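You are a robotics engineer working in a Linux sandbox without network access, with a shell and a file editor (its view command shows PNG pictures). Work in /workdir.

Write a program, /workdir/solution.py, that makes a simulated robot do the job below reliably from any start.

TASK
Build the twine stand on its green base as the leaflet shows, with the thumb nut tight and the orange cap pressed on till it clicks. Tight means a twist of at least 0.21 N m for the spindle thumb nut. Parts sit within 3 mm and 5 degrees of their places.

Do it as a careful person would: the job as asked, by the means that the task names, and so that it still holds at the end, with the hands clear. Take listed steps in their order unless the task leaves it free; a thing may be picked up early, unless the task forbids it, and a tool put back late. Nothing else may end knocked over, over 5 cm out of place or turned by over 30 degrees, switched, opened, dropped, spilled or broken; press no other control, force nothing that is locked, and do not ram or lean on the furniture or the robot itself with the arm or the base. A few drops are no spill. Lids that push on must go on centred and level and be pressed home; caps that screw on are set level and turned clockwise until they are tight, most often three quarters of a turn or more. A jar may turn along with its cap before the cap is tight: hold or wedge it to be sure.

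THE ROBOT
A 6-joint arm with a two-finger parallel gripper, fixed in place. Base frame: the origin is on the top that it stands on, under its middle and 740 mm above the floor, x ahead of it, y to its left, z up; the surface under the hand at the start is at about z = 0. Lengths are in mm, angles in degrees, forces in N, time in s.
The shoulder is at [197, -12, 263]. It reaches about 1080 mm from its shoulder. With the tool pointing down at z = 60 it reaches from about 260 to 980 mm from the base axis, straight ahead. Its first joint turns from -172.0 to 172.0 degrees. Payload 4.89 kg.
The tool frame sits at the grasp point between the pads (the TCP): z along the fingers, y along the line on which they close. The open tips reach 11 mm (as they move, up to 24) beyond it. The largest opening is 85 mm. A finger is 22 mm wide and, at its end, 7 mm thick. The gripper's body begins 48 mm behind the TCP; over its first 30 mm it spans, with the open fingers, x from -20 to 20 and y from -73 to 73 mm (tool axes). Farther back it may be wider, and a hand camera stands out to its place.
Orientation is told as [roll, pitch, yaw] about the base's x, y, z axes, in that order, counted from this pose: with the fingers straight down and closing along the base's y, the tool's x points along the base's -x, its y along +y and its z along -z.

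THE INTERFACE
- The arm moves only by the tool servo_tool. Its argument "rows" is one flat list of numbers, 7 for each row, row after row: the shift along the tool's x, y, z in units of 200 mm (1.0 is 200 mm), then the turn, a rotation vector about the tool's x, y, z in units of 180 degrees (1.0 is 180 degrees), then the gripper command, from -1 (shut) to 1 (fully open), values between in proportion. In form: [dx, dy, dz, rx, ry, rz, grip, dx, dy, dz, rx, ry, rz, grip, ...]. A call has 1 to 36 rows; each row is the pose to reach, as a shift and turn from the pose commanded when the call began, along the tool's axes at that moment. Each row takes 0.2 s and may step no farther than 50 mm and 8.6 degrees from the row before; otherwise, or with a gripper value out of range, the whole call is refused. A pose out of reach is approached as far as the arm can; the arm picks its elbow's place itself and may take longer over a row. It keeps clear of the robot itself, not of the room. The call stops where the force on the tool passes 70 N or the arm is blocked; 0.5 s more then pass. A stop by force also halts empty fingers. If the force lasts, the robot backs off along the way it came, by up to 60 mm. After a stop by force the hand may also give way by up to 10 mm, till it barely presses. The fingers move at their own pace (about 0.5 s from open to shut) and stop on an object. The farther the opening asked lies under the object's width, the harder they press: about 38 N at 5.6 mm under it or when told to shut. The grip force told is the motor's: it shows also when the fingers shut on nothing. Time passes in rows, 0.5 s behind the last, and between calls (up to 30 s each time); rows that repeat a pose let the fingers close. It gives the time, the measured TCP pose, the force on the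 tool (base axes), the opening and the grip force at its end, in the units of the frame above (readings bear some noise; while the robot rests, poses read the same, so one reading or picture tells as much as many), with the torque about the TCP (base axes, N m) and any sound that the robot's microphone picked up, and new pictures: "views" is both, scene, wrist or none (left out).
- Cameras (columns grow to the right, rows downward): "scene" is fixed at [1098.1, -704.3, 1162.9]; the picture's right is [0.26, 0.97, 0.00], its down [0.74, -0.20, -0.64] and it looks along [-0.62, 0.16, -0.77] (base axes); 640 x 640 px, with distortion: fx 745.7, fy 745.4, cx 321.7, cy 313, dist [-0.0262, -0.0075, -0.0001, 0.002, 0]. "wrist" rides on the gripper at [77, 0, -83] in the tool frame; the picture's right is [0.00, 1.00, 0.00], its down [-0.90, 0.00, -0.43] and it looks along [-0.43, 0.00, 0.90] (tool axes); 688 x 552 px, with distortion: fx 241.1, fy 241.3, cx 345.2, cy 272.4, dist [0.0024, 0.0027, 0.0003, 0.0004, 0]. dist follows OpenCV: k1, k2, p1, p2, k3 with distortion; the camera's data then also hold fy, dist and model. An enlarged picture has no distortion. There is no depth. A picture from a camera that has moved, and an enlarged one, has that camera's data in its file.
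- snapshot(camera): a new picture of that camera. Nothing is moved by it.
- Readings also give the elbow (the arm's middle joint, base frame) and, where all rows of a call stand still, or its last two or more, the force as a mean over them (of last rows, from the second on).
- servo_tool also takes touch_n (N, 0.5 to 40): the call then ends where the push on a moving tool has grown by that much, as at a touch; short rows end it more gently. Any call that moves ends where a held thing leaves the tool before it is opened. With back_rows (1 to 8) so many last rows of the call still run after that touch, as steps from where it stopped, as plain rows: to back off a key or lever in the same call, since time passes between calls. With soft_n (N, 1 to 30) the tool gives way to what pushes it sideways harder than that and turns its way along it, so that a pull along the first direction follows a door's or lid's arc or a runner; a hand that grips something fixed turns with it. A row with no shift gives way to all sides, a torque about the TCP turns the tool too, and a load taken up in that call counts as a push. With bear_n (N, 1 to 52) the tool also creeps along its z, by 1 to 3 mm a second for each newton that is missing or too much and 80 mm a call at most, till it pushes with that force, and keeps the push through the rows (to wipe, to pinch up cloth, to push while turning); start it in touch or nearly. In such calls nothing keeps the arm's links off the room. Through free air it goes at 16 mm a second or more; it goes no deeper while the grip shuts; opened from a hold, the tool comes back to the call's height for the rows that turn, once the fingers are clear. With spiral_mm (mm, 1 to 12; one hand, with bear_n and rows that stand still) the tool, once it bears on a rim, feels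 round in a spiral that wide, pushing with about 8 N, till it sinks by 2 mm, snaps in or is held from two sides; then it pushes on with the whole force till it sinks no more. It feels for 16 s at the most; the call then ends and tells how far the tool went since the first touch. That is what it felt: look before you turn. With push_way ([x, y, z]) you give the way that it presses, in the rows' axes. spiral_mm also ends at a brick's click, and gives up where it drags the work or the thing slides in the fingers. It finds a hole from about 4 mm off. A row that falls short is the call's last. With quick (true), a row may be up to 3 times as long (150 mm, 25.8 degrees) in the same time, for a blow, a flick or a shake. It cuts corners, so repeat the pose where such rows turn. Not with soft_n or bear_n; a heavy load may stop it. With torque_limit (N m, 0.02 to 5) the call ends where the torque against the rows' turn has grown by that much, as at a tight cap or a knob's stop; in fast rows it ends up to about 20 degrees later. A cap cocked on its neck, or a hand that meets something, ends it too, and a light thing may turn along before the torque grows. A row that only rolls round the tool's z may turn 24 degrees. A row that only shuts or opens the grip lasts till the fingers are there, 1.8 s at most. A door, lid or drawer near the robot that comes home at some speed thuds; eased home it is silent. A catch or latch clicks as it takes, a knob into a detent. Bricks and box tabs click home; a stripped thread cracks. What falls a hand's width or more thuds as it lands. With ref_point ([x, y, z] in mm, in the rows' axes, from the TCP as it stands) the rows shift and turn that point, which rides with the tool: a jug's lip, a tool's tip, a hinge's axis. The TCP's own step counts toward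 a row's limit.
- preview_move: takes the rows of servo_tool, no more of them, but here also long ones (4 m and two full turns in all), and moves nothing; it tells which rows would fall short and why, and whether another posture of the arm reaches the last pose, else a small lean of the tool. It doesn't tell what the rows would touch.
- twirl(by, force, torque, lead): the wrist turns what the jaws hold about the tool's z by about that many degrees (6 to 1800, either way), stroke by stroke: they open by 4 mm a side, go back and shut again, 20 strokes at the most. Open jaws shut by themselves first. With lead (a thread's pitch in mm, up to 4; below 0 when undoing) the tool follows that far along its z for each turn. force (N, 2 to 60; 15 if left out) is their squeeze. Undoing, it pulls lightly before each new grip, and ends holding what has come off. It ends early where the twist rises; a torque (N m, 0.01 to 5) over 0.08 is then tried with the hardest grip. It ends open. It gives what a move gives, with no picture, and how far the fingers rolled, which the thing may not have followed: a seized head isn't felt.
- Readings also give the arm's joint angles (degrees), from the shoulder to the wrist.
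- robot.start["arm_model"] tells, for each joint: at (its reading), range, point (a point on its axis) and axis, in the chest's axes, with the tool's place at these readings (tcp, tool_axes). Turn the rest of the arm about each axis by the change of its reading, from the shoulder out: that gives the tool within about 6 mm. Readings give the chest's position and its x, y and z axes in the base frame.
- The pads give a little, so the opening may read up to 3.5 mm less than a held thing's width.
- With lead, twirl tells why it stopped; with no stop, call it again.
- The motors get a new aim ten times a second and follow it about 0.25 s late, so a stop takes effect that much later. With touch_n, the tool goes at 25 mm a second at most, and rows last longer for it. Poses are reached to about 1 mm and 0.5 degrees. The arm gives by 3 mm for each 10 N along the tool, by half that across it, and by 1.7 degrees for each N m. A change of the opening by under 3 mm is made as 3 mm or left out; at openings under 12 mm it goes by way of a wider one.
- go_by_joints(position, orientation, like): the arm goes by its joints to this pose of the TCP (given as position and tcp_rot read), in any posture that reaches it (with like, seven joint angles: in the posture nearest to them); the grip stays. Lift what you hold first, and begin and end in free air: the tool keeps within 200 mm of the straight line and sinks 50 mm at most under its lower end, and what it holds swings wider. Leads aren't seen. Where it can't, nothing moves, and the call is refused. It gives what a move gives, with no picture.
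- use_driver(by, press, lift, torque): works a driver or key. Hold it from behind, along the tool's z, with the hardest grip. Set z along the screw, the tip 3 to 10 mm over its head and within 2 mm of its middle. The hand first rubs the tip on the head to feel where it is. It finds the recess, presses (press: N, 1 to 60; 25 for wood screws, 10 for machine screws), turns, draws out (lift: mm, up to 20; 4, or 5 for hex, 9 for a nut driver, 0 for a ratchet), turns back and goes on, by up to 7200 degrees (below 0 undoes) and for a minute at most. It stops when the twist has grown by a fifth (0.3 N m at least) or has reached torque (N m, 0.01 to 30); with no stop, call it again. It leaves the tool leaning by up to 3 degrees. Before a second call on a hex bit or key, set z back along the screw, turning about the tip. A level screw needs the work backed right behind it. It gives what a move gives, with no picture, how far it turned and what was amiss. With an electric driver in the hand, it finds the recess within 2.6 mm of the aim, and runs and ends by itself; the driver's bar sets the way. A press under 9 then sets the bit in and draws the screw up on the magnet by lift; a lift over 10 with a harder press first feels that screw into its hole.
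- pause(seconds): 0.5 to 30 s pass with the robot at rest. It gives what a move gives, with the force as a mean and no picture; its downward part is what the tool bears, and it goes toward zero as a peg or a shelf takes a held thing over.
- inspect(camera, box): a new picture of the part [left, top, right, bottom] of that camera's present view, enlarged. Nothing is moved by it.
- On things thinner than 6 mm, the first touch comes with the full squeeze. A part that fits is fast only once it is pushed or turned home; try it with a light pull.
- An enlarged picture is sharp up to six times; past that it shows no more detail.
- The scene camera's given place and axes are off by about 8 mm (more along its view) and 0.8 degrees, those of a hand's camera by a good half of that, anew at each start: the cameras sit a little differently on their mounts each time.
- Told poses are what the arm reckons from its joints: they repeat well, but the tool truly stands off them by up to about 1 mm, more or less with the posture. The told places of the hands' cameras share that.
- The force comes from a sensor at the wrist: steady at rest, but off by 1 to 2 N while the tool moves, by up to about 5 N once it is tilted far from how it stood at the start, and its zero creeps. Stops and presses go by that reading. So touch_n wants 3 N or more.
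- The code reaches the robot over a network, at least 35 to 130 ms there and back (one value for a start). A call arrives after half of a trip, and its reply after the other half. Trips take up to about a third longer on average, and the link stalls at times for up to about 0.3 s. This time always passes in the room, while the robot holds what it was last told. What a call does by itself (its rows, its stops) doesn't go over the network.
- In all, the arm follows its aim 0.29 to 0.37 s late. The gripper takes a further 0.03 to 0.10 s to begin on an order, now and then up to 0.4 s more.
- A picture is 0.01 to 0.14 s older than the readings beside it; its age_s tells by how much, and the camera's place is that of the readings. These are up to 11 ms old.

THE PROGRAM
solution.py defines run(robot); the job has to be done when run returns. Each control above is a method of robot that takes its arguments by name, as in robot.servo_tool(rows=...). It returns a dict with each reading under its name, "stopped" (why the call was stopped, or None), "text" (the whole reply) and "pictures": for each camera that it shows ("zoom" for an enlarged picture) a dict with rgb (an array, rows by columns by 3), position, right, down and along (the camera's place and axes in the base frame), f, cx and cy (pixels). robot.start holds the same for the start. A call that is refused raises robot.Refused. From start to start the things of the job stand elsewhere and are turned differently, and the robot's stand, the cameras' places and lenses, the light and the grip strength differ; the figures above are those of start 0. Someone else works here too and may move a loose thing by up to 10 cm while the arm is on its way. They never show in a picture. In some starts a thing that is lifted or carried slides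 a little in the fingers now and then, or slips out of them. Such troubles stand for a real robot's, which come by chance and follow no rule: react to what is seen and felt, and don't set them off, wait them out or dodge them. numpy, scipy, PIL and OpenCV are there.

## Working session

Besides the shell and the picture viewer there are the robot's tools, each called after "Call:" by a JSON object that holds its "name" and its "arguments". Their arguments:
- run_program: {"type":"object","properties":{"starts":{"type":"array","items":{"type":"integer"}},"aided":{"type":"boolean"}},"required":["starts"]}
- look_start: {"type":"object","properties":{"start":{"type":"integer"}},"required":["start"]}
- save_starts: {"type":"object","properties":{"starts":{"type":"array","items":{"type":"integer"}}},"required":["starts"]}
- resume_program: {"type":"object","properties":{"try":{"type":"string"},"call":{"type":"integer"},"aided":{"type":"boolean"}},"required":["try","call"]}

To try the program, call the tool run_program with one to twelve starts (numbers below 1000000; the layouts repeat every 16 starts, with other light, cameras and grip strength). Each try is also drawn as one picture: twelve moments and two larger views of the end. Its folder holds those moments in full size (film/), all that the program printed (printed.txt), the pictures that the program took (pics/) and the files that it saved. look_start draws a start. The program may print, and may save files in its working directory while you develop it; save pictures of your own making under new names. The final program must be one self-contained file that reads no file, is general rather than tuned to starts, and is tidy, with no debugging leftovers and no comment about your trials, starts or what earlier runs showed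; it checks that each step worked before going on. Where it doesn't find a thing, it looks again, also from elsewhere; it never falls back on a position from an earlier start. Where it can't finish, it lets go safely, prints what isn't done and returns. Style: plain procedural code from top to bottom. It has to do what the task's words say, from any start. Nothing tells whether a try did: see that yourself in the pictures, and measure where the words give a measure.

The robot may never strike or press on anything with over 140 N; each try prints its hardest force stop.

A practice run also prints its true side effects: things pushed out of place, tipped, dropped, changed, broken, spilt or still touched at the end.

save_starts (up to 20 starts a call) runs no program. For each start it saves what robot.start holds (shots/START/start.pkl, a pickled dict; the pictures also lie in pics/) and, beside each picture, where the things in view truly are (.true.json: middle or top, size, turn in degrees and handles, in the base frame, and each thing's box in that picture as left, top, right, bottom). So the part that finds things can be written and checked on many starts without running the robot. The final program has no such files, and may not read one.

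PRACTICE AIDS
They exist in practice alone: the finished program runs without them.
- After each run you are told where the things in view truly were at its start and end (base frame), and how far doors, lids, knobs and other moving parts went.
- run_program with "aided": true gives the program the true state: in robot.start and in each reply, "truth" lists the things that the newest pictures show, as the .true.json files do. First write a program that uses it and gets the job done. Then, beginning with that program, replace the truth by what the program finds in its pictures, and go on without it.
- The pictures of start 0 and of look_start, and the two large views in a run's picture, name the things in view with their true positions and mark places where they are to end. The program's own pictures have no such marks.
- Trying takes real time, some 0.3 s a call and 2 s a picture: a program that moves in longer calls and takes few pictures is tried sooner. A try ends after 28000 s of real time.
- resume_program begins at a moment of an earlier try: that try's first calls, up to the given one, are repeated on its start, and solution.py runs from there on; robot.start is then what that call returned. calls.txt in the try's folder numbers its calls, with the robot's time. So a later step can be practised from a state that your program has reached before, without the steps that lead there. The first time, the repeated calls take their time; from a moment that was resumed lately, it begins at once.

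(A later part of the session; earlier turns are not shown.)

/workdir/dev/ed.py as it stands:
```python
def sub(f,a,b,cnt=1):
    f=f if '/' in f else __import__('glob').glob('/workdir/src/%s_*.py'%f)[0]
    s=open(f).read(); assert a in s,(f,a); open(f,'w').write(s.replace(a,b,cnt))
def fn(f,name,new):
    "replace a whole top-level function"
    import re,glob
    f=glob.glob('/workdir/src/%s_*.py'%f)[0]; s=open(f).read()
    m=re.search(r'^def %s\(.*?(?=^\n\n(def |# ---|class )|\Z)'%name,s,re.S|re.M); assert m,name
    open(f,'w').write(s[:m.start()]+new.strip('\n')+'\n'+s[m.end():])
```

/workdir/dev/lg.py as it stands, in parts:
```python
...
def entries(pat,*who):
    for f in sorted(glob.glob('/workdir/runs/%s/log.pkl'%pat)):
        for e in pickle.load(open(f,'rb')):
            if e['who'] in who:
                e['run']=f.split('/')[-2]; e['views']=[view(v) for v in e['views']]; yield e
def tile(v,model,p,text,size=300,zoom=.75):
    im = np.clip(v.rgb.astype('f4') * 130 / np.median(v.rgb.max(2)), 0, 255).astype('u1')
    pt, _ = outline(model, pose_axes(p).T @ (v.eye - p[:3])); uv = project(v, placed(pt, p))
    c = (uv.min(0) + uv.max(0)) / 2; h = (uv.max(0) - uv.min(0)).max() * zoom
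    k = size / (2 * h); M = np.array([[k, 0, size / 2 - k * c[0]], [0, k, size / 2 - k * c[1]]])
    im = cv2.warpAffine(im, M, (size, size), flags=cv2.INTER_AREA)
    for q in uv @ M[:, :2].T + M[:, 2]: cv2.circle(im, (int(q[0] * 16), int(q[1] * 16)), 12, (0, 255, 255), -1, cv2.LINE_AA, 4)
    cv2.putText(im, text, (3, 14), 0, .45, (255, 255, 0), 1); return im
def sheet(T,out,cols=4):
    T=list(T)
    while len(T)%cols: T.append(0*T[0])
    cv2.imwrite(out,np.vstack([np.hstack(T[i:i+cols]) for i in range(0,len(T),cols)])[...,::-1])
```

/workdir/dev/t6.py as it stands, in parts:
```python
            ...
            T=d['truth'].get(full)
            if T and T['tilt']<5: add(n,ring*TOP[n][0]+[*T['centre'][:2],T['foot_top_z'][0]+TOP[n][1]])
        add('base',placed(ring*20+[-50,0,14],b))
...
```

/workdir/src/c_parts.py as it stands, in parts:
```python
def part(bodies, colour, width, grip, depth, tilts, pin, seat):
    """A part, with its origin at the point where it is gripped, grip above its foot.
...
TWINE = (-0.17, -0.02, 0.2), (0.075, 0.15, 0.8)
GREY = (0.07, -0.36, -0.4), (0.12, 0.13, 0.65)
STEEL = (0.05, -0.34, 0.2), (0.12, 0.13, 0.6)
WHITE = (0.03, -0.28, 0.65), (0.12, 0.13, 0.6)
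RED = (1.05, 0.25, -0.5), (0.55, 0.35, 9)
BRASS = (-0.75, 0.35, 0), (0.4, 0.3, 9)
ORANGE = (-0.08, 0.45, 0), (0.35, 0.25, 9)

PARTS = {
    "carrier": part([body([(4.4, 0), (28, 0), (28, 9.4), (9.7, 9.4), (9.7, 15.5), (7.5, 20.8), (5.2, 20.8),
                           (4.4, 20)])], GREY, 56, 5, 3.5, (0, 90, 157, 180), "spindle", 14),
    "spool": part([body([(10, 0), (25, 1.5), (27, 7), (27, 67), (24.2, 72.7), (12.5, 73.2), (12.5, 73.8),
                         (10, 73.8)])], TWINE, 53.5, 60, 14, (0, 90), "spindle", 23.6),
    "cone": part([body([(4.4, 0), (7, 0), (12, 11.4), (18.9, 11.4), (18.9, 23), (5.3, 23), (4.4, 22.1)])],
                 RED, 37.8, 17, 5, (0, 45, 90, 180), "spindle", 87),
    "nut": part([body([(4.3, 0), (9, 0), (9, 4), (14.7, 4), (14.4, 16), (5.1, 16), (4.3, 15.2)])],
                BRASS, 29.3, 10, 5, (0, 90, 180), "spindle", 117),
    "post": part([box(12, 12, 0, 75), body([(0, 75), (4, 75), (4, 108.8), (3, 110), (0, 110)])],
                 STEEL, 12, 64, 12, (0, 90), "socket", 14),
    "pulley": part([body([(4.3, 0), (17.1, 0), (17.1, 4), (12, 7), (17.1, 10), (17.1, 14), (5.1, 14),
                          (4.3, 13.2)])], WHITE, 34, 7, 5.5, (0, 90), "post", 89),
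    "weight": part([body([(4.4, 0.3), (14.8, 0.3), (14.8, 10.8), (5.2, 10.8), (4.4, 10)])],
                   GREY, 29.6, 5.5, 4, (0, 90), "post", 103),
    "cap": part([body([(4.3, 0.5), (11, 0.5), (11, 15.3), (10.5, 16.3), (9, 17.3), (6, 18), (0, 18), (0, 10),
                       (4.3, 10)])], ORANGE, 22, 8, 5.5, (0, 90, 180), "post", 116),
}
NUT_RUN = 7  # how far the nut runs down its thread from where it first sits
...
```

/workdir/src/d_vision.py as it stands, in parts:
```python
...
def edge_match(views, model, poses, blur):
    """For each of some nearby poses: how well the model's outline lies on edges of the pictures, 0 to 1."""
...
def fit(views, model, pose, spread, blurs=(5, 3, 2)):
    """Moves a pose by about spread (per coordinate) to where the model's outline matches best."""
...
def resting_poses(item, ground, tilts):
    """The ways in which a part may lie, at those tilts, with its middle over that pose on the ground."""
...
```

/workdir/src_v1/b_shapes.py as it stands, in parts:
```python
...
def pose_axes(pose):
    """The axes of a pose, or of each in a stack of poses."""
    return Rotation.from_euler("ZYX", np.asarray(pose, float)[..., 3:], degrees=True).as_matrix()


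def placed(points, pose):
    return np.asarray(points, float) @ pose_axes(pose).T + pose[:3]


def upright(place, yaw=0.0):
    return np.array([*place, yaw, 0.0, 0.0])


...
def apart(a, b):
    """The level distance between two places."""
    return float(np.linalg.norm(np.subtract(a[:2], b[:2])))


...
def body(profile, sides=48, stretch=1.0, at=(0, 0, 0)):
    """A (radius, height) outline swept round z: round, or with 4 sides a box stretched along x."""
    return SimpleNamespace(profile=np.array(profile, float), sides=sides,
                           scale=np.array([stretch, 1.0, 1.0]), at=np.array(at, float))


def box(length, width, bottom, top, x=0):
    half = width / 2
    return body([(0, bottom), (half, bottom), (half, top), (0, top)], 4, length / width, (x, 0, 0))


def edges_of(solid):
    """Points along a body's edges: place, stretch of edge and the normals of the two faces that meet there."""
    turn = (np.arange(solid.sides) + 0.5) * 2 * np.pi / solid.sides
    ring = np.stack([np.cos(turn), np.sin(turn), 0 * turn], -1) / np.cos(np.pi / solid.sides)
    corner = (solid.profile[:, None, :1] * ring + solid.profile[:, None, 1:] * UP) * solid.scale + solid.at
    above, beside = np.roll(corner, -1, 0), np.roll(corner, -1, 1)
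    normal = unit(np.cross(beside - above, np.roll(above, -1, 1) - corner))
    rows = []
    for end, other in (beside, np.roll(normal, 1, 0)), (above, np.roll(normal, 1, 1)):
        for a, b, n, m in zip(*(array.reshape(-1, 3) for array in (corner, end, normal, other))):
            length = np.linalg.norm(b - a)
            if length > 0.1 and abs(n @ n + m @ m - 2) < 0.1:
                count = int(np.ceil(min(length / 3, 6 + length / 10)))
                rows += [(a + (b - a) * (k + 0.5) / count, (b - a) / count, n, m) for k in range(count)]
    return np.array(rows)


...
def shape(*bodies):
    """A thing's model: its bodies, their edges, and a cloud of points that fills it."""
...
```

Call:
{"name": "run_program", "arguments": {"starts": [3,2,4,15], "aided": true}}

```text
start 3: the program ran to its end; ended at 936 s after 449 calls; force stops 0; side effects: tw disc on the floor; picture: runs/022_start3/film.png
truly, at the start (base frame, mm): spool carrier middle [781.0, 10.0, 11.0], turned 67.0 degrees; twine spool middle [688.0, -34.0, 37.0], turned 146.0 degrees; centring cone middle [924.0, -302.0, 12.0], turned -25.0 degrees; square guide post middle [686.0, -293.0, 61.0], turned 173.0 degrees; guide pulley middle [413.0, -430.0, 7.0], turned -86.0 degrees; drag weight middle [783.0, -338.0, 6.0], turned 127.0 degrees; spindle thumb nut middle [451.0, -174.0, 8.0], turned 16.0 degrees; post cap middle [455.0, -245.0, 9.0], turned 142.0 degrees; large round battery middle [316.0, -338.0, 31.0], turned -180.0 degrees; medium round battery middle [382.0, -298.0, 25.0], turned -130.0 degrees; large round battery middle [316.0, -263.0, 31.0], turned 155.0 degrees; battery leaflet middle [144.0, -527.0, 133.0], turned -180.0 degrees; medium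 round battery middle [382.0, -223.0, 25.0], turned -155.0 degrees; battery case lid middle [144.0, -343.0, 43.0], turned -180.0 degrees; large round battery middle [316.0, -188.0, 31.0], turned 130.0 degrees; twine stand leaflet middle [714.0, -484.0, 133.0], turned 179.0 degrees
truly, at the end (base frame, mm): twine spool middle [688.0, -34.0, 37.0], turned 146.0 degrees; centring cone middle [924.0, -302.0, 12.0], turned -25.0 degrees; square guide post middle [686.0, -293.0, 61.0], turned 173.0 degrees; guide pulley middle [413.0, -430.0, 7.0], turned -86.0 degrees; drag weight middle [783.0, -338.0, 6.0], turned 127.0 degrees; spindle thumb nut middle [451.0, -174.0, 8.0], turned 16.0 degrees; post cap middle [455.0, -245.0, 9.0], turned 142.0 degrees; large round battery middle [316.0, -188.0, 31.0], turned 130.0 degrees; large round battery middle [316.0, -263.0, 31.0], turned 155.0 degrees; large round battery middle [316.0, -338.0, 31.0], turned -180.0 degrees; medium round battery middle [382.0, -223.0, 25.0], turned -155.0 degrees; medium round battery middle [382.0, -298.0, 25.0], turned -130.0 degrees; battery case lid middle [144.0, -343.0, 43.0], turned -180.0 degrees; battery case middle [144.0, -188.0, 17.0], turned -180.0 degrees; battery leaflet middle [144.0, -527.0, 133.0], turned -180.0 degrees; drilled beech block middle [636.0, -287.0, 13.0], turned 173.0 degrees
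                                                                                                                                                                                                                                                                                                                                                                                                                                                                                                                                                                                                                                                                                                                                                                                                                                                                                                                                                                                                                                                                                                                                                                                                                                                                                                                                                                                                                                                                                                                                                                                                                                                                                                                                                                                                                                                                                                                                                                                                                                                                                                                                                                                                                                                                                                                                                                                                                                                                                                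                                                                                 
cpu 507 calls 449

start 2: the program ran to its end; ended at 1290 s after 697 calls; force stops 0; side effects: tw nut was dropped, not set down; tw post was dropped, not set down; tw spool was dropped, not set down; tw weight was dropped, not set down; picture: runs/022_start2/film.png
truly, at the start (base frame, mm): spool carrier middle [554.0, -128.0, 11.0], turned -108.0 degrees; twine spool middle [797.0, -231.0, 37.0], turned -102.0 degrees; centring cone middle [750.0, -427.0, 12.0], turned 101.0 degrees; square guide post middle [623.0, -429.0, 61.0], turned 177.0 degrees; guide pulley middle [349.0, -170.0, 7.0], turned -7.0 degrees; drag weight middle [711.0, -331.0, 6.0], turned -21.0 degrees; spindle thumb nut middle [352.0, -359.0, 8.0], turned -119.0 degrees; post cap middle [570.0, -343.0, 9.0], turned 166.0 degrees; large round battery middle [217.0, -388.0, 31.0], turned 180.0 degrees; medium round battery middle [283.0, -348.0, 25.0], turned -130.0 degrees; large round battery middle [217.0, -313.0, 31.0], turned 155.0 degrees; medium round battery middle [283.0, -273.0, 25.0], turned -155.0 degrees; large round battery middle [217.0, -238.0, 31.0], turned 130.0 degrees; battery leaflet middle [45.0, -577.0, 133.0], turned 180.0 degrees; battery case lid middle [45.0, -393.0, 43.0], turned 180.0 degrees; twine stand leaflet middle [565.0, -577.0, 133.0], turned 180.0 degrees
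truly, at the end (base frame, mm): spool carrier middle [605.0, -238.0, 25.0], turned 122.0 degrees; twine spool middle [605.0, -238.0, 61.0], turned 158.0 degrees; centring cone middle [605.0, -238.0, 98.0], turned 28.0 degrees; square guide post middle [503.0, -238.0, 69.0], turned 0.0 degrees; guide pulley middle [504.0, -238.0, 96.0], turned -51.0 degrees; drag weight middle [243.0, -255.0, 15.0], turned -171.0 degrees; spindle thumb nut middle [605.0, -238.0, 118.0], turned -122.0 degrees; post cap middle [570.0, -343.0, 9.0], turned 166.0 degrees; medium round battery middle [272.0, -278.0, 25.0], turned -135.0 degrees; large round battery middle [217.0, -238.0, 31.0], turned 130.0 degrees; large round battery middle [217.0, -313.0, 31.0], turned 155.0 degrees; medium round battery middle [283.0, -348.0, 25.0], turned -130.0 degrees; large round battery middle [217.0, -388.0, 31.0], turned 180.0 degrees; battery case middle [45.0, -238.0, 17.0], turned 180.0 degrees; battery case lid middle [45.0, -393.0, 43.0], turned 180.0 degrees; drilled beech block middle [573.0, -426.0, 13.0], turned 177.0 degrees
                                                                                                                                                                                                                                                                                                                                                                                                                                                                                                                                                                                                                                                                                                                                                                                                                                                                                                                                                                                                                                                                                                                                                                                                                                                                                                                        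                                                                                                                                                                                                                                                                                                                                                                                                                                                                                                                                                                                                                                                                                                                                                                                                                                                                                                                                                                                                                                                                                                                                                                                                                                                         
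cpu 299 calls 697

start 4: the program ran to its end; ended at 1195 s after 766 calls; force stops 0; side effects: none; picture: runs/022_start4/film.png
truly, at the start (base frame, mm): spool carrier middle [307.0, -747.0, 11.0], turned 49.0 degrees; twine spool middle [493.0, -660.0, 37.0], turned -5.0 degrees; centring cone middle [248.0, -794.0, 12.0], turned -141.0 degrees; square guide post middle [195.0, -695.0, 61.0], turned 127.0 degrees; guide pulley middle [384.0, -511.0, 7.0], turned 139.0 degrees; drag weight middle [259.0, -388.0, 6.0], turned -95.0 degrees; spindle thumb nut middle [383.0, -654.0, 8.0], turned 34.0 degrees; post cap middle [60.0, -450.0, 9.0], turned 44.0 degrees; medium round battery middle [-11.0, -411.0, 25.0], turned -175.0 degrees; medium round battery middle [42.0, -358.0, 25.0], turned 160.0 degrees; large round battery middle [-33.0, -339.0, 31.0], turned 110.0 degrees; large round battery middle [-86.0, -392.0, 31.0], turned 135.0 degrees; large round battery middle [21.0, -286.0, 31.0], turned 85.0 degrees; drilled beech block middle [164.0, -656.0, 13.0], turned 127.0 degrees; twine stand leaflet middle [27.0, -772.0, 133.0], turned 135.0 degrees; battery case lid middle [-211.0, -274.0, 43.0], turned 135.0 degrees
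truly, at the end (base frame, mm): spool carrier middle [295.0, -561.0, 25.0], turned 121.0 degrees; twine spool middle [295.0, -561.0, 61.0], turned 151.0 degrees; centring cone middle [295.0, -561.0, 99.0], turned -134.0 degrees; square guide post middle [195.0, -695.0, 61.0], turned 127.0 degrees; guide pulley middle [421.0, -459.0, 7.0], turned -69.0 degrees; drag weight middle [259.0, -388.0, 6.0], turned -95.0 degrees; spindle thumb nut middle [295.0, -561.0, 118.0], turned -120.0 degrees; post cap middle [60.0, -450.0, 9.0], turned 44.0 degrees; drilled beech block middle [164.0, -656.0, 13.0], turned 127.0 degrees; twine stand leaflet middle [27.0, -772.0, 133.0], turned 135.0 degrees; medium round battery middle [42.0, -358.0, 25.0], turned 160.0 degrees; medium round battery middle [-11.0, -411.0, 25.0], turned -175.0 degrees; large round battery middle [21.0, -286.0, 31.0], turned 85.0 degrees; large round battery middle [-33.0, -339.0, 31.0], turned 110.0 degrees
                                                                                                                                                                                                                                                                                                                                                                                                                                                                                                                                                                                                                                                                                                                                                                                                                                                                                                                                                                                                                                                                                                                                                                                                                                                                                                                                                                                                                                                                 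                                                                                                                                                                                                                                                                                                                                                                                                                                                                                                                                                                                                                                                                                                                                                                                                                                                                                                                                                                                                                                                                                                                
cpu 324 calls 766

start 15: the program ran to its end; ended at 3420 s after 736 calls; force stops 0; side effects: none; picture: runs/022_start15/film.png
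truly, at the start (base frame, mm): spool carrier middle [617.0, -14.0, 11.0], turned 34.0 degrees; twine spool middle [761.0, -263.0, 37.0], turned -66.0 degrees; centring cone middle [379.0, -105.0, 12.0], turned 176.0 degrees; square guide post middle [585.0, -322.0, 61.0], turned 179.0 degrees; guide pulley middle [673.0, -295.0, 7.0], turned -58.0 degrees; drag weight middle [495.0, -70.0, 6.0], turned -105.0 degrees; spindle thumb nut middle [339.0, -398.0, 8.0], turned -159.0 degrees; post cap middle [720.0, -100.0, 9.0], turned -15.0 degrees
truly, at the end (base frame, mm): spool carrier middle [654.0, -187.0, 25.0], turned -22.0 degrees; twine spool middle [653.0, -187.0, 61.0], turned 136.0 degrees; centring cone middle [653.0, -187.0, 110.0], turned -87.0 degrees; square guide post middle [584.0, -322.0, 61.0], turned 179.0 degrees; guide pulley middle [651.0, -346.0, 7.0], turned -131.0 degrees; drag weight middle [495.0, -70.0, 6.0], turned -105.0 degrees; spindle thumb nut middle [654.0, -188.0, 129.0], turned -120.0 degrees; post cap middle [717.0, -74.0, 9.0], turned -18.0 degrees; drilled beech block middle [534.0, -321.0, 13.0], turned 179.0 degrees; twine stand leaflet middle [652.0, -472.0, 133.0], turned -180.0 degrees; medium round battery middle [331.0, -222.0, 25.0], turned -155.0 degrees; medium round battery middle [331.0, -297.0, 25.0], turned -130.0 degrees; large round battery middle [265.0, -187.0, 31.0], turned 130.0 degrees; large round battery middle [265.0, -262.0, 31.0], turned 155.0 degrees
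                                                                                                                                                                                                                                                                                                                                                                                                                                                                                                                                                                                                                                                                                                                                                                                                                                                                                                                                                                                                                                                                                                                                                                                                                                                                                                                                                                                                                                                                                                                                                                                                                                                                                                                                                                                                                                                                                                                                                                                                                                                                                                                                                                                                                                                                                                                                                                                                                                                                                                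                                                                                 
cpu 417 calls 736
```

```bash
cd /workdir && cat > rep.sh <<'E'
#!/bin/sh
# prints the notable lines of runs
for d in /workdir/runs/$1; do echo "== $(basename $d)"; grep -v -e '^\[.*\] \(TRY\|  fit\|  resting\|  grasp\|  let go\|around\|calibrated\|    colour\)' -e TOUCH -e 'rolled: 720' -e "'by': 45" -e '^\.\.\.' -e '^ *$' -e 'rose to the torque' -e preview -e 'on purpose' -e 'w 8[0-9.]* | heard: thud' $d/printed.txt | sed -e 's/; the commanded pose.*//' -e "s/'push_way.*}//" -e 's/stops so far[^;]*;//' -e 's/servo_tool//' -e 's/  */ /g' | cut -c1-${2:-170} | head -${3:-25}; done
E
./rep.sh '022_*' 150 45
```

```text
== 022_start15
DROP carrier (array([-134., 223., 11.]), 0)
[97 150s] leaning carrier [492.54 -70.6 -24.22 47.94 232.12 0. ] m 0.24 | true-est [ 29.3 109.8 38.5] tilt 0
DROP spool (array([89., 80., 27.]), 90)
[185 322s] SLID spool [-0.36 0. -7.62 0. 60. 0. ] -> [-0.36 -0. -8.58 0. 57.72 0. ] | true-est [-0.8 0.1 1. ] tilt 90
the spool has to be turned over first
[203 351s] leaning spool [ 797.83 -179.5 26.29 209.63 87.54 0. ] m 0.55 | true-est [0.1 0.1 1.7] tilt 90
[216 392s] SLID spool [ 0.22 -0. -6.72 0. -75. 0. ] -> [ 1.95 -0. -5.52 0. -76.55 0. ] | true-est [-0.9 -0.9 0.1] tilt 90
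the spool has to be turned over first
[234 419s] leaning spool [ 839.5 -156.41 25.1 29.58 91.18 0. ] m 0.55 | true-est [0.6 0.8 1.4] tilt 90
the spool has to be turned over first
[261 476s] leaning spool [ 798.12 -178.94 26.74 209.49 88. 0. ] m 0.55 | true-est [0.8 0.6 1.1] tilt 90
[270 502s] SLID spool [ 0.05 0. -6.56 0. 60. 0. ] -> [ 0.72 -0. -8.12 0. 60.95 0. ] | true-est [-0.5 -0.2 1.1] tilt 90
the spool has to be turned over first
[288 529s] leaning spool [ 798.77 -179.36 25.86 210.01 88.53 0. ] m 0.54 | true-est [ 0.2 -0.2 1.7] tilt 90
[298 575s] SLID spool [ 0.31 -0. -6.2 0. 35. 0. ] -> [ 4.29 0. -7.94 0. 43.56 0. ] | true-est [-2.2 -0.1 0.5] tilt 90
[301 584s] SLID spool [ 4.29 0. -7.94 0. 43.56 0. ] -> [ 2.64 0. -6.31 0. 39.76 0. ] | true-est [-1.1 -0.5 -0.1] tilt 173
DROP cone (array([ 52., 312., 12.]), 180)
[382 710s] leaning cone [704.78 124.8 5.36 115.91 0.63 0. ] m 0.62 | true-est [ 0.2 0.3 12.1] tilt 180
DROP nut (array([ -4., -122., 8.]), 180)
the nut has to be turned over first
[471 882s] leaning nut [605.17 -63.54 4.88 202.91 0.59 0. ] m 0.58 | true-est [0.8 0.5 5.1] tilt 180
the nut has to be turned over first
[498 949s] leaning nut [621.73 -42.66 4.64 256.7 1.29 0. ] m 0.57 | true-est [ 0.3 -0.4 5.4] tilt 180
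the nut has to be turned over first
[525 1018s] leaning nut [622.15 -40.32 4.36 267.95 1.16 0. ] m 0.59 | true-est [-0.1 0.3 5.6] tilt 180
the nut is not tight yet
the nut is not tight yet
the nut is not tight yet
the nut is not tight yet
the nut is not tight yet
the nut is not tight yet
the nut is not tight yet
the nut is not tight yet
the nut could not be fitted
Not fitted: nut, post, pulley, weight, cap
cpu 417 calls 736
== 022_start2
DROP carrier (array([-76., 205., 11.]), 180)
the carrier has to be turned over first
the spool is no longer where it was
DROP spool (array([89., 57., 27.]), 90)
[233 390s] leaning spool [ 717.1 -173.71 27.08 16.62 87.83 0. ] m 0.53 | true-est [-1. -0.7 0.8] tilt 90
DROP cone (array([-84., 77., 12.]), 0)
[338 581s] leaning nut [ 352.23 -358.99 10.45 25.23 1.44 0. ] m 0.66 | true-est [-0.2 0. -0.4] tilt 0
[346 616s] SLID nut [ 0.1 -0. -18.75 0. 0. 0. ] -> [ 0.1 0. -17.91 0. -3.37 0. ] | true-est [-0.2 0.1 -0.9] tilt 1
DROP nut (array([145., -75., 8.]), 0)
[364 639s] leaning nut [ 750.28 -312.77 10.18 326.11 -1.32 0. ] m 0.67 | true-est [-0.3 -0.2 -0.2] tilt 0
DROP post (array([-136., 118., 6.]), 90)
DROP pulley (array([ 228., -226., 7.]), 0)
DROP weight (array([-362., -18., 15.]), 90)
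a place is out of the arm's reach
a place is out of the arm's reach
a place is out of the arm's reach
a place is out of the arm's reach
a place is out of the arm's reach
a place is out of the arm's reach
a place is out of the arm's reach
a place is out of the arm's reach
a place is out of the arm's reach
a place is out of the arm's reach
a place is out of the arm's reach
the weight could not be fitted
Not fitted: weight, cap
cpu 299 calls 697
== 022_start3
DROP carrier (array([ 230., 1626., -712.]), 90)
[121 193s] leaning carrier [ 789.07 -344.61 -6.4 126.85 33.69 0. ] m 0.24
[133 236s] leaning carrier [ 787.27 -332.15 -14. 139.86 130.26 0. ] m 0.24
[175 335s] leaning carrier [ 324.01 -260.76 12.57 289.27 140.87 0. ] m 0.32 | true-est [ 886.9 2236. -737.4] tilt 180
[187 377s] leaning carrier [ 324.48 -333.51 13.27 291.25 144.15 0. ] m 0.33 | true-est [ 886.4 2308.5 -737.9] tilt 180
[217 446s] leaning carrier [ 781.25 -342.89 -6.68 244.84 -22.29 0. ] m 0.24
[229 475s] leaning carrier [ 784.77 -328.7 -4.72 259.98 33.65 0. ] m 0.22
a place is out of the arm's reach
[280 571s] leaning carrier [ 321.41 -188.87 13.78 253.63 140.78 0. ] m 0.28
a place is out of the arm's reach
[299 615s] leaning carrier [ 310.64 -266.48 14.6 333.12 129.67 0. ] m 0.30
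[311 658s] leaning carrier [ 316.04 -261.71 31.13 186.56 117.23 0. ] m 0.25
[341 736s] leaning carrier [ 779.64 -340.8 -7.65 38.66 20.21 0. ] m 0.24
[353 780s] leaning carrier [ 789. -331.64 -2.13 230.24 33.28 0. ] m 0.22
a place is out of the arm's reach
a place is out of the arm's reach
a place is out of the arm's reach
a place is out of the arm's reach
a place is out of the arm's reach
a place is out of the arm's reach
a place is out of the arm's reach
a place is out of the arm's reach
a place is out of the arm's reach
the carrier could not be fitted
Not fitted: carrier, spool, cone, nut, post, pulley, weight, cap
cpu 507 calls 449
== 022_start4
DROP carrier (array([-124., -60., 12.]), 170)
the carrier has to be turned over first
the carrier is no longer where it was
the carrier has to be turned over first
[167 284s] leaning carrier [ 253.88 -395.92 -3.41 48.94 37.95 0. ] m 0.24 | true-est [116.9 -2.6 27.1] tilt 90
the carrier has to be turned over first
DROP spool (array([144., 91., 27.]), 90)
[272 478s] leaning spool [ 482.84 -589.98 24. 22.09 93.95 0. ] m 0.49 | true-est [0.5 0.7 1.4] tilt 90
DROP cone (array([-48., -26., 26.]), 180)
the cone has to be turned over first
DROP nut (array([200., 76., 8.]), 180)
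[430 738s] leaning nut [ 492.16 -648.06 6.37 33.29 -0.79 0. ] m 0.60 | true-est [-1.2 0. 3.6] tilt 180
the nut is not in its place
the nut is not in its place
the nut is not in its place
the nut is not in its place
the nut is not in its place
the nut is not in its place
the nut is not in its place
the nut is not in its place
the nut is not in its place
the nut is not in its place
the nut is not in its place
the nut could not be fitted
Not fitted: nut, post, pulley, weight, cap
cpu 324 calls 766
```

```bash
cd /workdir && cat > dev/u8.py <<'E'
exec(open('/workdir/dev/lg.py').read())
T=[]
for pat,ns in ('022_start15',(382,471)),('022_start4',(430,)),('022_start2',()):
  for e in entries(pat,'rest'):
    t=e['truth']
    if not t or t['tilt']<100: continue
    it=PARTS[e['name']]; print(pat,e['n'],e['name'],e['out'],t['centre'],t['tilt'])
    if e['n'] in ns or e['name']=='carrier' and pat[-1]=='2':
        p=next(resting_poses(it,upright([*t['centre'][:2],0]),[180])); p,m=fit(e['views'],it.model,p,[1,1,0,0,0,0]); print('    true',p,m)
        for v in e['views']: T+=[tile(v,it.model,p,'%s %.2f'%(e['name'],m),400)]
sheet(T,'pics/s.png',4)
E
python3 dev/u8.py
```

```text
022_start15 382 cone (array([704.55, 124.64,   6.  ,   0.  , 180.  ,   0.  ]), 0.5357438518366368) [705.0, 125.0, 12.0] 180
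    true [704.49 124.62   6.     0.   180.     0.  ] 0.5365392517245589
022_start15 444 nut (array([ 649.69, -308.65,    6.  ,    0.  ,  180.  ,    0.  ]), 0.593825054665247) [650.0, -309.0, 8.0] 180
022_start15 471 nut (array([605.18, -63.09,   6.  ,   0.  , 180.  ,   0.  ]), 0.5372722994961185) [606.0, -63.0, 8.0] 180
    true [605.23 -63.1    6.     0.   180.     0.  ] 0.5356419651288731
022_start15 498 nut (array([621.71, -42.36,   6.  ,   0.  , 180.  ,   0.  ]), 0.539941148374448) [622.0, -43.0, 8.0] 180
022_start15 525 nut (array([622.21, -39.99,   6.  ,   0.  , 180.  ,   0.  ]), 0.5395374763148739) [622.0, -40.0, 8.0] 180
022_start4 97 carrier (array([ 165.35, -517.48,   15.8 ,    0.  ,  180.  ,    0.  ]), 0.5880066642670136) [165.0, -516.0, 12.0] 170
022_start4 124 carrier (array([ 352.61, -409.74,   15.8 ,    0.  ,  180.  ,    0.  ]), 0.7021450058278615) [352.0, -409.0, 11.0] 180
022_start4 140 carrier (array([ 426.8 , -421.89,   15.8 ,    0.  ,  180.  ,    0.  ]), 0.7031286092332175) [426.0, -422.0, 11.0] 180
022_start4 341 cone (array([ 244.09, -545.35,   20.  ,    0.  ,  180.  ,    0.  ]), 0.5860414168746806) [243.0, -545.0, 26.0] 180
022_start4 430 nut (array([ 492.41, -647.64,   10.  ,    0.  ,    0.  ,    0.  ]), 0.5193062001565146) [491.0, -648.0, 8.0] 180
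    true [ 492.83 -648.11    6.      0.    180.      0.  ] 0.5256988663497779
022_start2 121 carrier (array([528.9 , -32.16,  15.8 ,   0.  , 180.  ,   0.  ]), 0.6769030750827352) [529.0, -33.0, 11.0] 180
    true [528.95 -32.15  15.8    0.   180.     0.  ] 0.6752301269957839
```

View /workdir/pics/s.png

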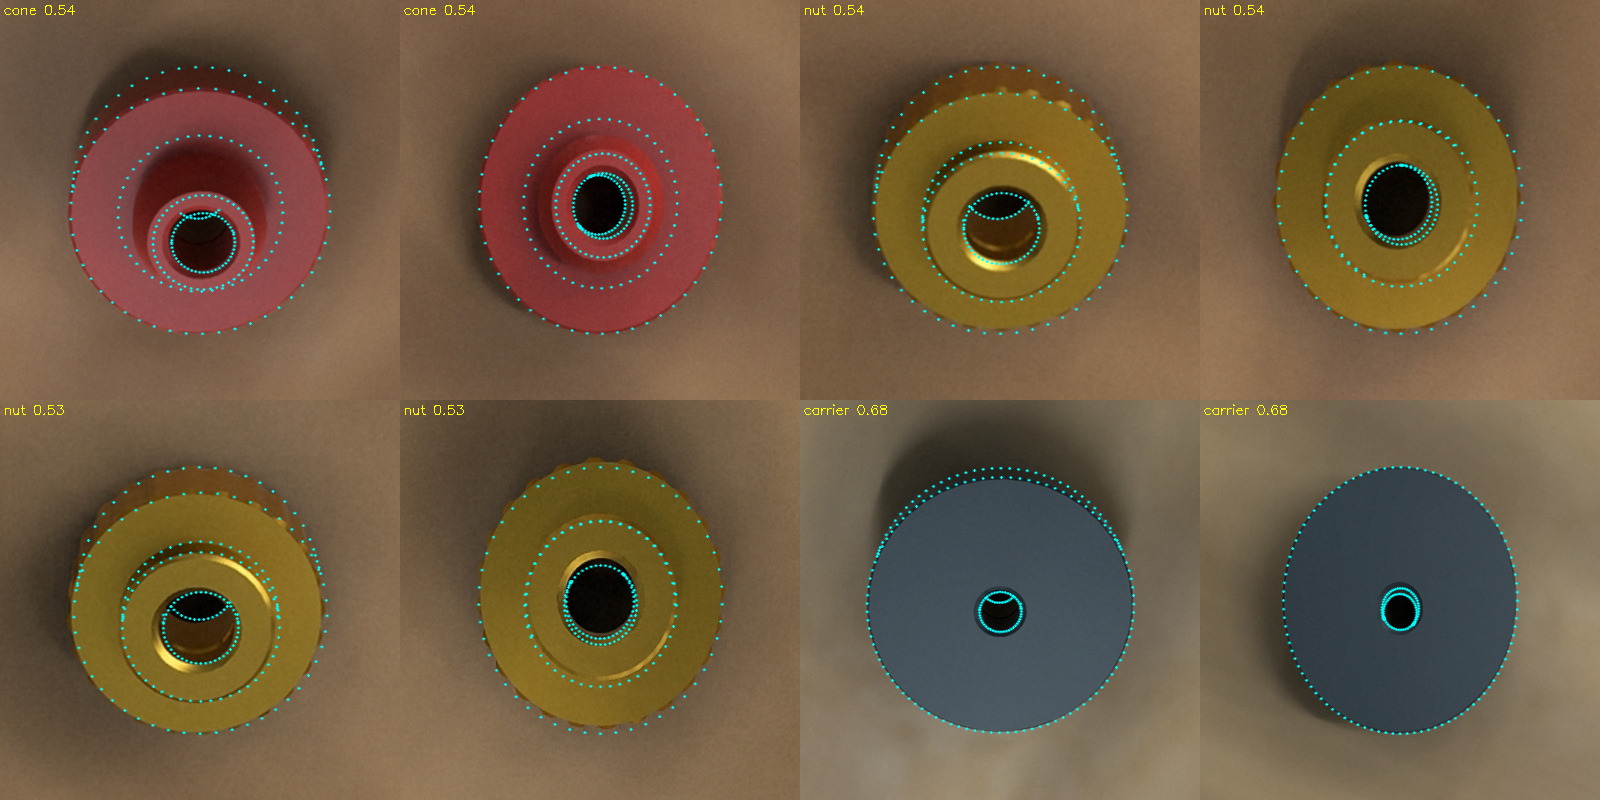

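```bash
cd /workdir && cat > dev/u9.py <<'E'
exec(open('/workdir/dev/lg.py').read())
def bore(b,c,H): return [(b+c,H),(b,H-c),(b,c),(b+c,0)]
M=dict(
 carrier=(dict(b=4.4,c=.8,R=28,t=9.6,r=9.7,h=15.5,q=7.5,H=21),lambda b,c,R,t,r,h,q,H:[(R,0),(R,t),(r,t),(r,h),(q,H)]+bore(b,c,H)),
 cone=(dict(b=4.4,c=.8,R=18.9,t=11.4,r=9.7,h=5.5,q=7.5,H=23),lambda b,c,R,t,r,h,q,H:[(q,0),(r,h),(r,t),(R,t),(R,H)]+bore(b,c,H)),
 nut=(dict(b=4.3,c=.8,R=14.7,S=14.4,t=4,r=9,H=16),lambda b,c,R,S,t,r,H:[(r,0),(r,t),(R,t),(S,H)]+bore(b,c,H)),
 weight=(dict(b=4.4,c=.8,R=14.8,H=11),lambda b,c,R,H:[(R,0),(R,H)]+bore(b,c,H)),
 pulley=(dict(b=4.3,c=.8,R=17.1,t=4,g=12,H=14),lambda b,c,R,t,g,H:[(R,0),(R,t),(g,H/2),(R,H-t),(R,H)]+bore(b,c,H)),
 cap=(dict(b=4.3,c=.8,R=11,h=15.3,H=18,D=10),lambda b,c,R,h,H,D:[(R,0),(R,h),(R-.5,h+(H-h)*.37),(R-2,h+(H-h)*.74),(6,H),(0,H),(0,D),(b,D),(b,c),(b+c,0)]))
E=[e for pat in ('017_*','019_*','022_*') for e in entries(pat,'rest') if e['name'] in sys.argv[1:] and e['truth'] and apart(e['truth']['centre'],e['out'][0])<10]
for name in sys.argv[1:]:
    P,f=M[name]; it=PARTS[name]
    es=[e for e in E if e['name']==name]; odd=[e for e in es if e['truth']['tilt']>3 and e['truth']['tilt']!=170 and e['truth']['centre'][2]<30][:8]
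    es=[e for e in es if e['truth']['tilt']<3][:5]+odd
    mk=lambda P: shape(body(f(**P),at=(0,0,-it.grip)))
    def ground(e,model,p):
        g=0 if e['truth']['foot_top_z'][0]<7 else 14
        p=p.copy(); p[2]+=g-placed(model.edges[:,0],p)[:,2].min(); return p
    poses=[]
    for e in es:
        p=e['out'][0].copy(); 
        if e['truth']['tilt']==180: p[4]=180
        poses+=[p]
    for rnd in range(3):
        m=mk(P); poses=[fit(e['views'],m,ground(e,m,p),[.5,.5,0,2*(0<p[4]%180),2*(p[4]%90!=0),0],(3,2))[0] for e,p in zip(es,poses)]
        def score(P,each=False):
            m=mk(P); s=[edge_match(e['views'],m,ground(e,m,p)[None],2)[0] for e,p in zip(es,poses)]; return np.array(s) if each else np.mean(s)
        best=score(P)
        for step in (.6,.3,.15)[rnd>0:]:
            for k in P:
                if k in 'H': continue
                for sg in 1,-1:
                    while True:
                        Q=dict(P); Q[k]+=sg*step; s=score(Q)
                        if s>best+1e-3 and Q[k]>.3: P,best=Q,s
                        else: break
    print(name,{k:round(v,2) for k,v in P.items()},'\n  tilt',np.array([p[4] for p in poses]).round(),'\n  new',score(P,True),'\n  old',np.array([e['out'][1] for e in es]),flush=True)
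E
(python3 dev/u9.py carrier cone weight > /tmp/a.txt 2>&1 & python3 dev/u9.py nut pulley cap > /tmp/b.txt 2>&1; wait); cat /tmp/a.txt /tmp/b.txt
```

```text
carrier {'b': 4.4, 'c': 0.5, 'R': 27.85, 't': 9.6, 'r': 9.7, 'h': 15.5, 'q': 7.5, 'H': 21} 
  tilt [  0. 180.   0.   0.   0.  90.   0. 180.  90. 180. 180.  90.] 
  new [0.59 0.45 0.61 0.6  0.63 0.7  0.44 0.68 0.74 0.7  0.7  0.69] 
  old [0.56 0.63 0.59 0.59 0.62 0.67 0.43 0.68 0.73 0.7  0.7  0.68]
cone {'b': 4.4, 'c': 0.8, 'R': 18.9, 't': 11.4, 'r': 9.7, 'h': 5.5, 'q': 7.5, 'H': 23} 
  tilt [  0.   0.   0.   0.   0.  46.  46.  46.  46. 180. 180.] 
  new [0.68 0.73 0.67 0.75 0.68 0.61 0.64 0.65 0.64 0.64 0.68] 
  old [0.65 0.69 0.63 0.72 0.65 0.59 0.64 0.62 0.66 0.54 0.59]
weight {'b': 4.4, 'c': 1.1, 'R': 14.8, 'H': 11} 
  tilt [  0.   0.   0.   0.   0. 180.] 
  new [0.68 0.7  0.63 0.64 0.66 0.67] 
  old [0.63 0.67 0.59 0.64 0.63 0.66]
nut {'b': 4.3, 'c': 0.8, 'R': 14.7, 'S': 14.4, 't': 4.75, 'r': 8.85, 'H': 16} 
  tilt [  0.   0.   0.   0.   0.  90. 180. 180. 180. 180. 180.] 
  new [0.59 0.6  0.66 0.71 0.6  0.67 0.62 0.57 0.57 0.56 0.55] 
  old [0.58 0.58 0.63 0.7  0.6  0.56 0.59 0.54 0.54 0.54 0.52]
pulley {'b': 4.15, 'c': 0.35, 'R': 17.1, 't': 4, 'g': 12, 'H': 14} 
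  tilt [  0.   0.   0.   0.   0. 180.] 
  new [0.77 0.79 0.79 0.8  0.79 0.77] 
  old [0.7  0.73 0.71 0.75 0.74 0.75]
cap {'b': 4.3, 'c': 0.8, 'R': 11, 'h': 14.7, 'H': 18, 'D': 8.8} 
  tilt [  0.   0.   0.   0.   0. 180. 180. 180. 180. 180. 180. 180. 180.] 
  new [0.69 0.7  0.69 0.69 0.68 0.71 0.71 0.71 0.71 0.71 0.73 0.73 0.68] 
  old [0.67 0.68 0.68 0.68 0.67 0.73 0.74 0.73 0.74 0.74 0.74 0.75 0.7 ]
```

```bash
cd /workdir && cat > /tmp/e.py <<'E'
import re
f='/workdir/src/c_parts.py'; s=open(f).read()
a=s.index('PARTS = {'); b=s.index('NUT_RUN')
s=s[:a]+'''PARTS = {
    "carrier": part([ring((27.9, 0), (27.9, 9.6), (9.7, 9.6), (9.7, 15.5), (7.5, 21))],
                    GREY, 56, 5, 3.5, (0, 90, 157, 180), "spindle", 14),
    "spool": part([body([(10, 0), (25, 1.5), (27, 7), (27, 67), (24.2, 72.7), (12.5, 73.2), (12.5, 73.8),
                         (10, 73.8)])], TWINE, 53.5, 60, 14, (0, 90), "spindle", 23.6),
    "cone": part([ring((7.5, 0), (9.7, 5.5), (9.7, 11.4), (18.9, 11.4), (18.9, 23))],
                 RED, 37.8, 17, 5, (0, 46, 90, 180), "spindle", 87),
    "nut": part([ring((8.9, 0), (8.9, 4.7), (14.7, 4.7), (14.4, 16))],
                BRASS, 29.3, 10, 5, (0, 90, 180), "spindle", 117),
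    "post": part([box(12, 12, 0, 75), body([(0, 75), (4, 75), (4, 108.8), (3, 110), (0, 110)])],
                 STEEL, 12, 64, 12, (0, 90), "socket", 14),
    "pulley": part([ring((17.1, 0), (17.1, 4), (12, 7), (17.1, 10), (17.1, 14))],
                   WHITE, 34, 7, 5.5, (0, 90), "post", 89),
    "weight": part([ring((14.8, 0), (14.8, 11))], GREY, 29.6, 5.5, 4, (0, 90), "post", 103),
    "cap": part([body([(5.1, 0), (11, 0), (11, 14.7), (10.5, 15.9), (9, 17.1), (6, 18), (0, 18), (0, 9), (4.3, 9),
                       (4.3, 0.8)])], ORANGE, 22, 8, 5.5, (0, 90, 180), "post", 116),
}
'''+s[b:]
open(f,'w').write(s)
exec(open('/workdir/dev/ed.py').read())
sub('b','''def box(''','''def ring(*outside):
    """A round body with that outside, and a chamfered bore for the spindle or the post's pin."""
    top = outside[-1][1]
    return body([*outside, (5.1, top), (4.3, top - 0.8), (4.3, 0.8), (5.1, 0)])


def box(''')
sub('b','''    ring = np.stack''','''    hoop = np.stack''')
sub('b','''[:, None, :1] * ring +''','''[:, None, :1] * hoop +''')
E
python3 /tmp/e.py; cat > dev/v1.py <<'E'
exec(open('/workdir/dev/lg.py').read())
def flipped(it,p):
    q=p+[0,0,0,0,180,0]; q[:3]+=placed(it.middle,p)-placed(it.middle,q); return q
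R={}
for pat in ('017_*','019_*','022_*'):
  for e in entries(pat,'rest','pick_up','check_grip','height_in_place'):
    t=e['truth']; name=e['name']
    if name not in sys.argv[1:] or not t or 5<t['tilt']<175: continue
    it=PARTS[name]; v=e['views']; c=np.array(t['centre'],float); k=(name,e['who'],t['tilt']>90)
    if len(R.get(k,[]))>=8: continue
    if e['who']=='check_grip':
        if abs(e['pose'][4])>10: continue
        c=(c-e['hand'][:3])@pose_axes(e['hand']); p=np.r_[c-it.middle,0,0,0]
    else:
        if apart(c,e['out'][0])>8: continue
        if c[2]<20: c[2]=it.height/2
        p=upright(c-it.middle)
    sp=[1,1,2*(e['who']=='height_in_place'),0,0,0]
    m=[fit(v,it.model,q,sp,(4,2.5) if e['who']!='rest' else (3,2))[1] for q in (p,flipped(it,p))]
    R.setdefault(k,[]).append((m[0]-m[1])*(1 if t['tilt']<90 else -1))
for k in sorted(R): print(k,np.array(R[k]))
E
(python3 dev/v1.py carrier cone > /tmp/a.txt 2>&1 & python3 dev/v1.py nut cap > /tmp/b.txt 2>&1; wait); cat /tmp/a.txt /tmp/b.txt
```

```text
('carrier', 'check_grip', False) [0.29 0.27 0.26 0.23 0.28 0.28 0.27 0.26]
('carrier', 'height_in_place', False) [-0.01 -0.01  0.07  0.01 -0.02 -0.01 -0.    0.05]
('carrier', 'pick_up', False) [0.22 0.19 0.25 0.23 0.19 0.21 0.22 0.24]
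('carrier', 'pick_up', True) [0.37 0.31]
('carrier', 'rest', False) [0.15 0.17 0.17 0.17 0.19 0.16 0.16 0.19]
('carrier', 'rest', True) [0.41 0.37 0.37]
('cone', 'check_grip', False) [0.3  0.27 0.28 0.27 0.28 0.3  0.3  0.28]
('cone', 'check_grip', True) [0.27 0.24]
('cone', 'height_in_place', False) [0.26 0.26 0.26 0.27 0.26 0.24 0.27 0.27]
('cone', 'height_in_place', True) [0.18]
('cone', 'pick_up', False) [0.35 0.35 0.35 0.34 0.36 0.34 0.36 0.34]
('cone', 'pick_up', True) [0.21 0.2 ]
('cone', 'rest', False) [0.35 0.39 0.34 0.39 0.35 0.33 0.34 0.34]
('cone', 'rest', True) [0.15 0.21]
('cap', 'check_grip', False) [0.3  0.25 0.34 0.29 0.32 0.32 0.24 0.25]
('cap', 'height_in_place', False) [0.29 0.29 0.3  0.3  0.27 0.27 0.28 0.28]
('cap', 'pick_up', False) [0.25 0.22 0.28 0.28 0.29 0.28 0.26 0.24]
('cap', 'pick_up', True) [-0.03 -0.   -0.01 -0.01 -0.01 -0.01 -0.01  0.  ]
('cap', 'rest', False) [0.34 0.34 0.34 0.35 0.33 0.35 0.34 0.35]
('cap', 'rest', True) [0.07 0.02 0.09 0.06 0.05 0.08 0.07 0.05]
('nut', 'check_grip', False) [0.4  0.34 0.31 0.35 0.33 0.3  0.38 0.28]
('nut', 'check_grip', True) [0.19 0.2  0.25 0.2  0.21 0.18 0.24 0.21]
('nut', 'height_in_place', False) [0.27 0.27 0.28 0.26 0.25 0.24 0.25 0.23]
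('nut', 'height_in_place', True) [0.05 0.04 0.06 0.07 0.07 0.07 0.06 0.04]
('nut', 'pick_up', False) [0.32 0.24 0.31 0.3  0.28 0.25 0.28 0.34]
('nut', 'pick_up', True) [0.19 0.14 0.13 0.1  0.13 0.15 0.14 0.12]
('nut', 'rest', False) [0.21 0.21 0.26 0.26 0.2  0.15 0.21 0.19]
('nut', 'rest', True) [0.09 0.06 0.07 0.08 0.03]
```

```bash
cd /workdir && sed -n '/DROP weight/,$p' runs/022_start2/printed.txt | cut -c1-200 | head -24; grep -c . runs/022_start2/printed.txt; sed -n '/DROP weight/,$p' runs/022_start2/printed.txt | grep preview | sed 's/.*(row [0-9]*://' | cut -c1-40 | sort | uniq -c; echo; grep -B6 -m2 "out of the arm" runs/022_start3/printed.txt | cut -c1-200; grep "resting spool" runs/022*/printed.txt | cut -c1-170
```

```text
DROP weight (array([-362.,  -18.,   15.]), 90)
dropped on purpose
[589 1170s] TRY weight
[595 1175s]   fit height_in_place weight d [-1.31  0.07 -4.1   0.    0.    0.  ] m 0.33 | true-est [-258.9  -17.3  -89.3] tilt 90
[595 1175s]     colour weight 0.07
[619 1202s] around {'block': [573.0, -426.0, 0.0, 176.0], 'cap': [569.0, -344.0, 8.0, 0.0], 'weight': [237.0, -254.0, 6.0, 0.0]} leaflets [[565.0, -488.0, 0.0, 90.0], [555.0, 132.0, 0.0, 270.0]]
a place is out of the arm's reach
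[626 1218s] TRY weight
a place is out of the arm's reach
[633 1225s] TRY weight
a place is out of the arm's reach
[640 1232s] TRY weight
a place is out of the arm's reach
[647 1239s] TRY weight
a place is out of the arm's reach
[654 1246s] TRY weight
a place is out of the arm's reach
[661 1253s] TRY weight
a place is out of the arm's reach
[668 1260s] TRY weight
a place is out of the arm's reach
[675 1268s] TRY weight
a place is out of the arm's reach
[682 1275s] TRY weight
186

    preview would fall short: row 12, 13, 14, 15, 16, 17, 18, 19, 20 (row 12: joint 6 at its end (1 is at the shoulder); s
    preview would fall short: row 25, 26, 27, 28, 29, 30, 31, 32, 33 (row 25: joint 6 at its end (1 is at the shoulder); s
    preview would fall short: row 24, 25 (row 24: joint 6 at its end (1 is at the shoulder); short by 5.0 mm and 139.0 deg
[259 540s] around {'block': [636.0, -286.0, 0.0, 173.0], 'spool': [688.0, -31.0, 60.0, 0.0], 'cone': [924.0, -305.0, 17.0, 0.0], 'nut': [450.0, -175.0, 10.0, 0.0], 'post': [686.0, -292.0, 70.0, 353.0]
    preview would fall short: row 16, 17, 18 (row 16: the arm would meet the robot's body; short by 5.0 mm and 1.0 degrees
    preview would fall short: row 17, 18 (row 17: the arm would meet the robot's body; short by 11.0 mm and 2.0 degrees; n
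a place is out of the arm's reach
[268 558s] TRY carrier
[280 571s]   resting carrier [ 318.57 -194.17   17.47   86.45  157.      0.  ] m 0.25
[280 571s]   leaning carrier [ 321.41 -188.87   13.78  253.63  140.78    0.  ] m 0.28
a place is out of the arm's reach
runs/022_start15/printed.txt:[144 259s]   resting spool [ 761.55 -262.31   60.      0.      0.      0.  ] m 0.48 | true-est [-0.6 -0.7  0.1] tilt 0
runs/022_start15/printed.txt:[176 304s]   resting spool [ 765.03 -104.44   27.      5.75   90.      0.  ] m 0.54 | true-est [-0.  -0.2 -0. ] tilt 90
runs/022_start15/printed.txt:[203 351s]   resting spool [ 838.24 -156.3    27.     29.3    90.      0.  ] m 0.49 | true-est [-0.1 -0.4 -0. ] tilt 90
runs/022_start15/printed.txt:[234 419s]   resting spool [ 839.62 -156.18   27.     29.58   90.      0.  ] m 0.51 | true-est [ 0.5  0.6 -0. ] tilt 90
runs/022_start15/printed.txt:[261 476s]   resting spool [ 838.61 -156.12   27.     29.4    90.      0.  ] m 0.50 | true-est [ 0.5  0.5 -0. ] tilt 90
runs/022_start15/printed.txt:[288 529s]   resting spool [ 838.74 -155.79   27.     30.79   90.      0.  ] m 0.49 | true-est [ 0.1 -0.4 -0. ] tilt 90
runs/022_start2/printed.txt:[185 320s]   resting spool [ 797.11 -230.46   60.      0.      0.      0.  ] m 0.48 | true-est [-0.1 -0.5  0.1] tilt 0
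runs/022_start2/printed.txt:[201 344s]   resting spool [ 857.87 -182.36   60.      0.      0.      0.  ] m 0.47 | true-est [0.1 0.4 0.1] tilt 0
runs/022_start2/printed.txt:[233 390s]   resting spool [ 716.55 -173.59   27.     16.43   90.      0.  ] m 0.52 | true-est [-0.4 -0.9 -0. ] tilt 90
runs/022_start4/printed.txt:[240 438s]   resting spool [ 493.36 -659.4    60.      0.      0.      0.  ] m 0.48 | true-est [-0.4 -0.6  0.1] tilt 0
runs/022_start4/printed.txt:[272 478s]   resting spool [ 440.65 -606.84   27.    201.33   90.      0.  ] m 0.47 | true-est [-0.2  0.4 -0. ] tilt 90
```

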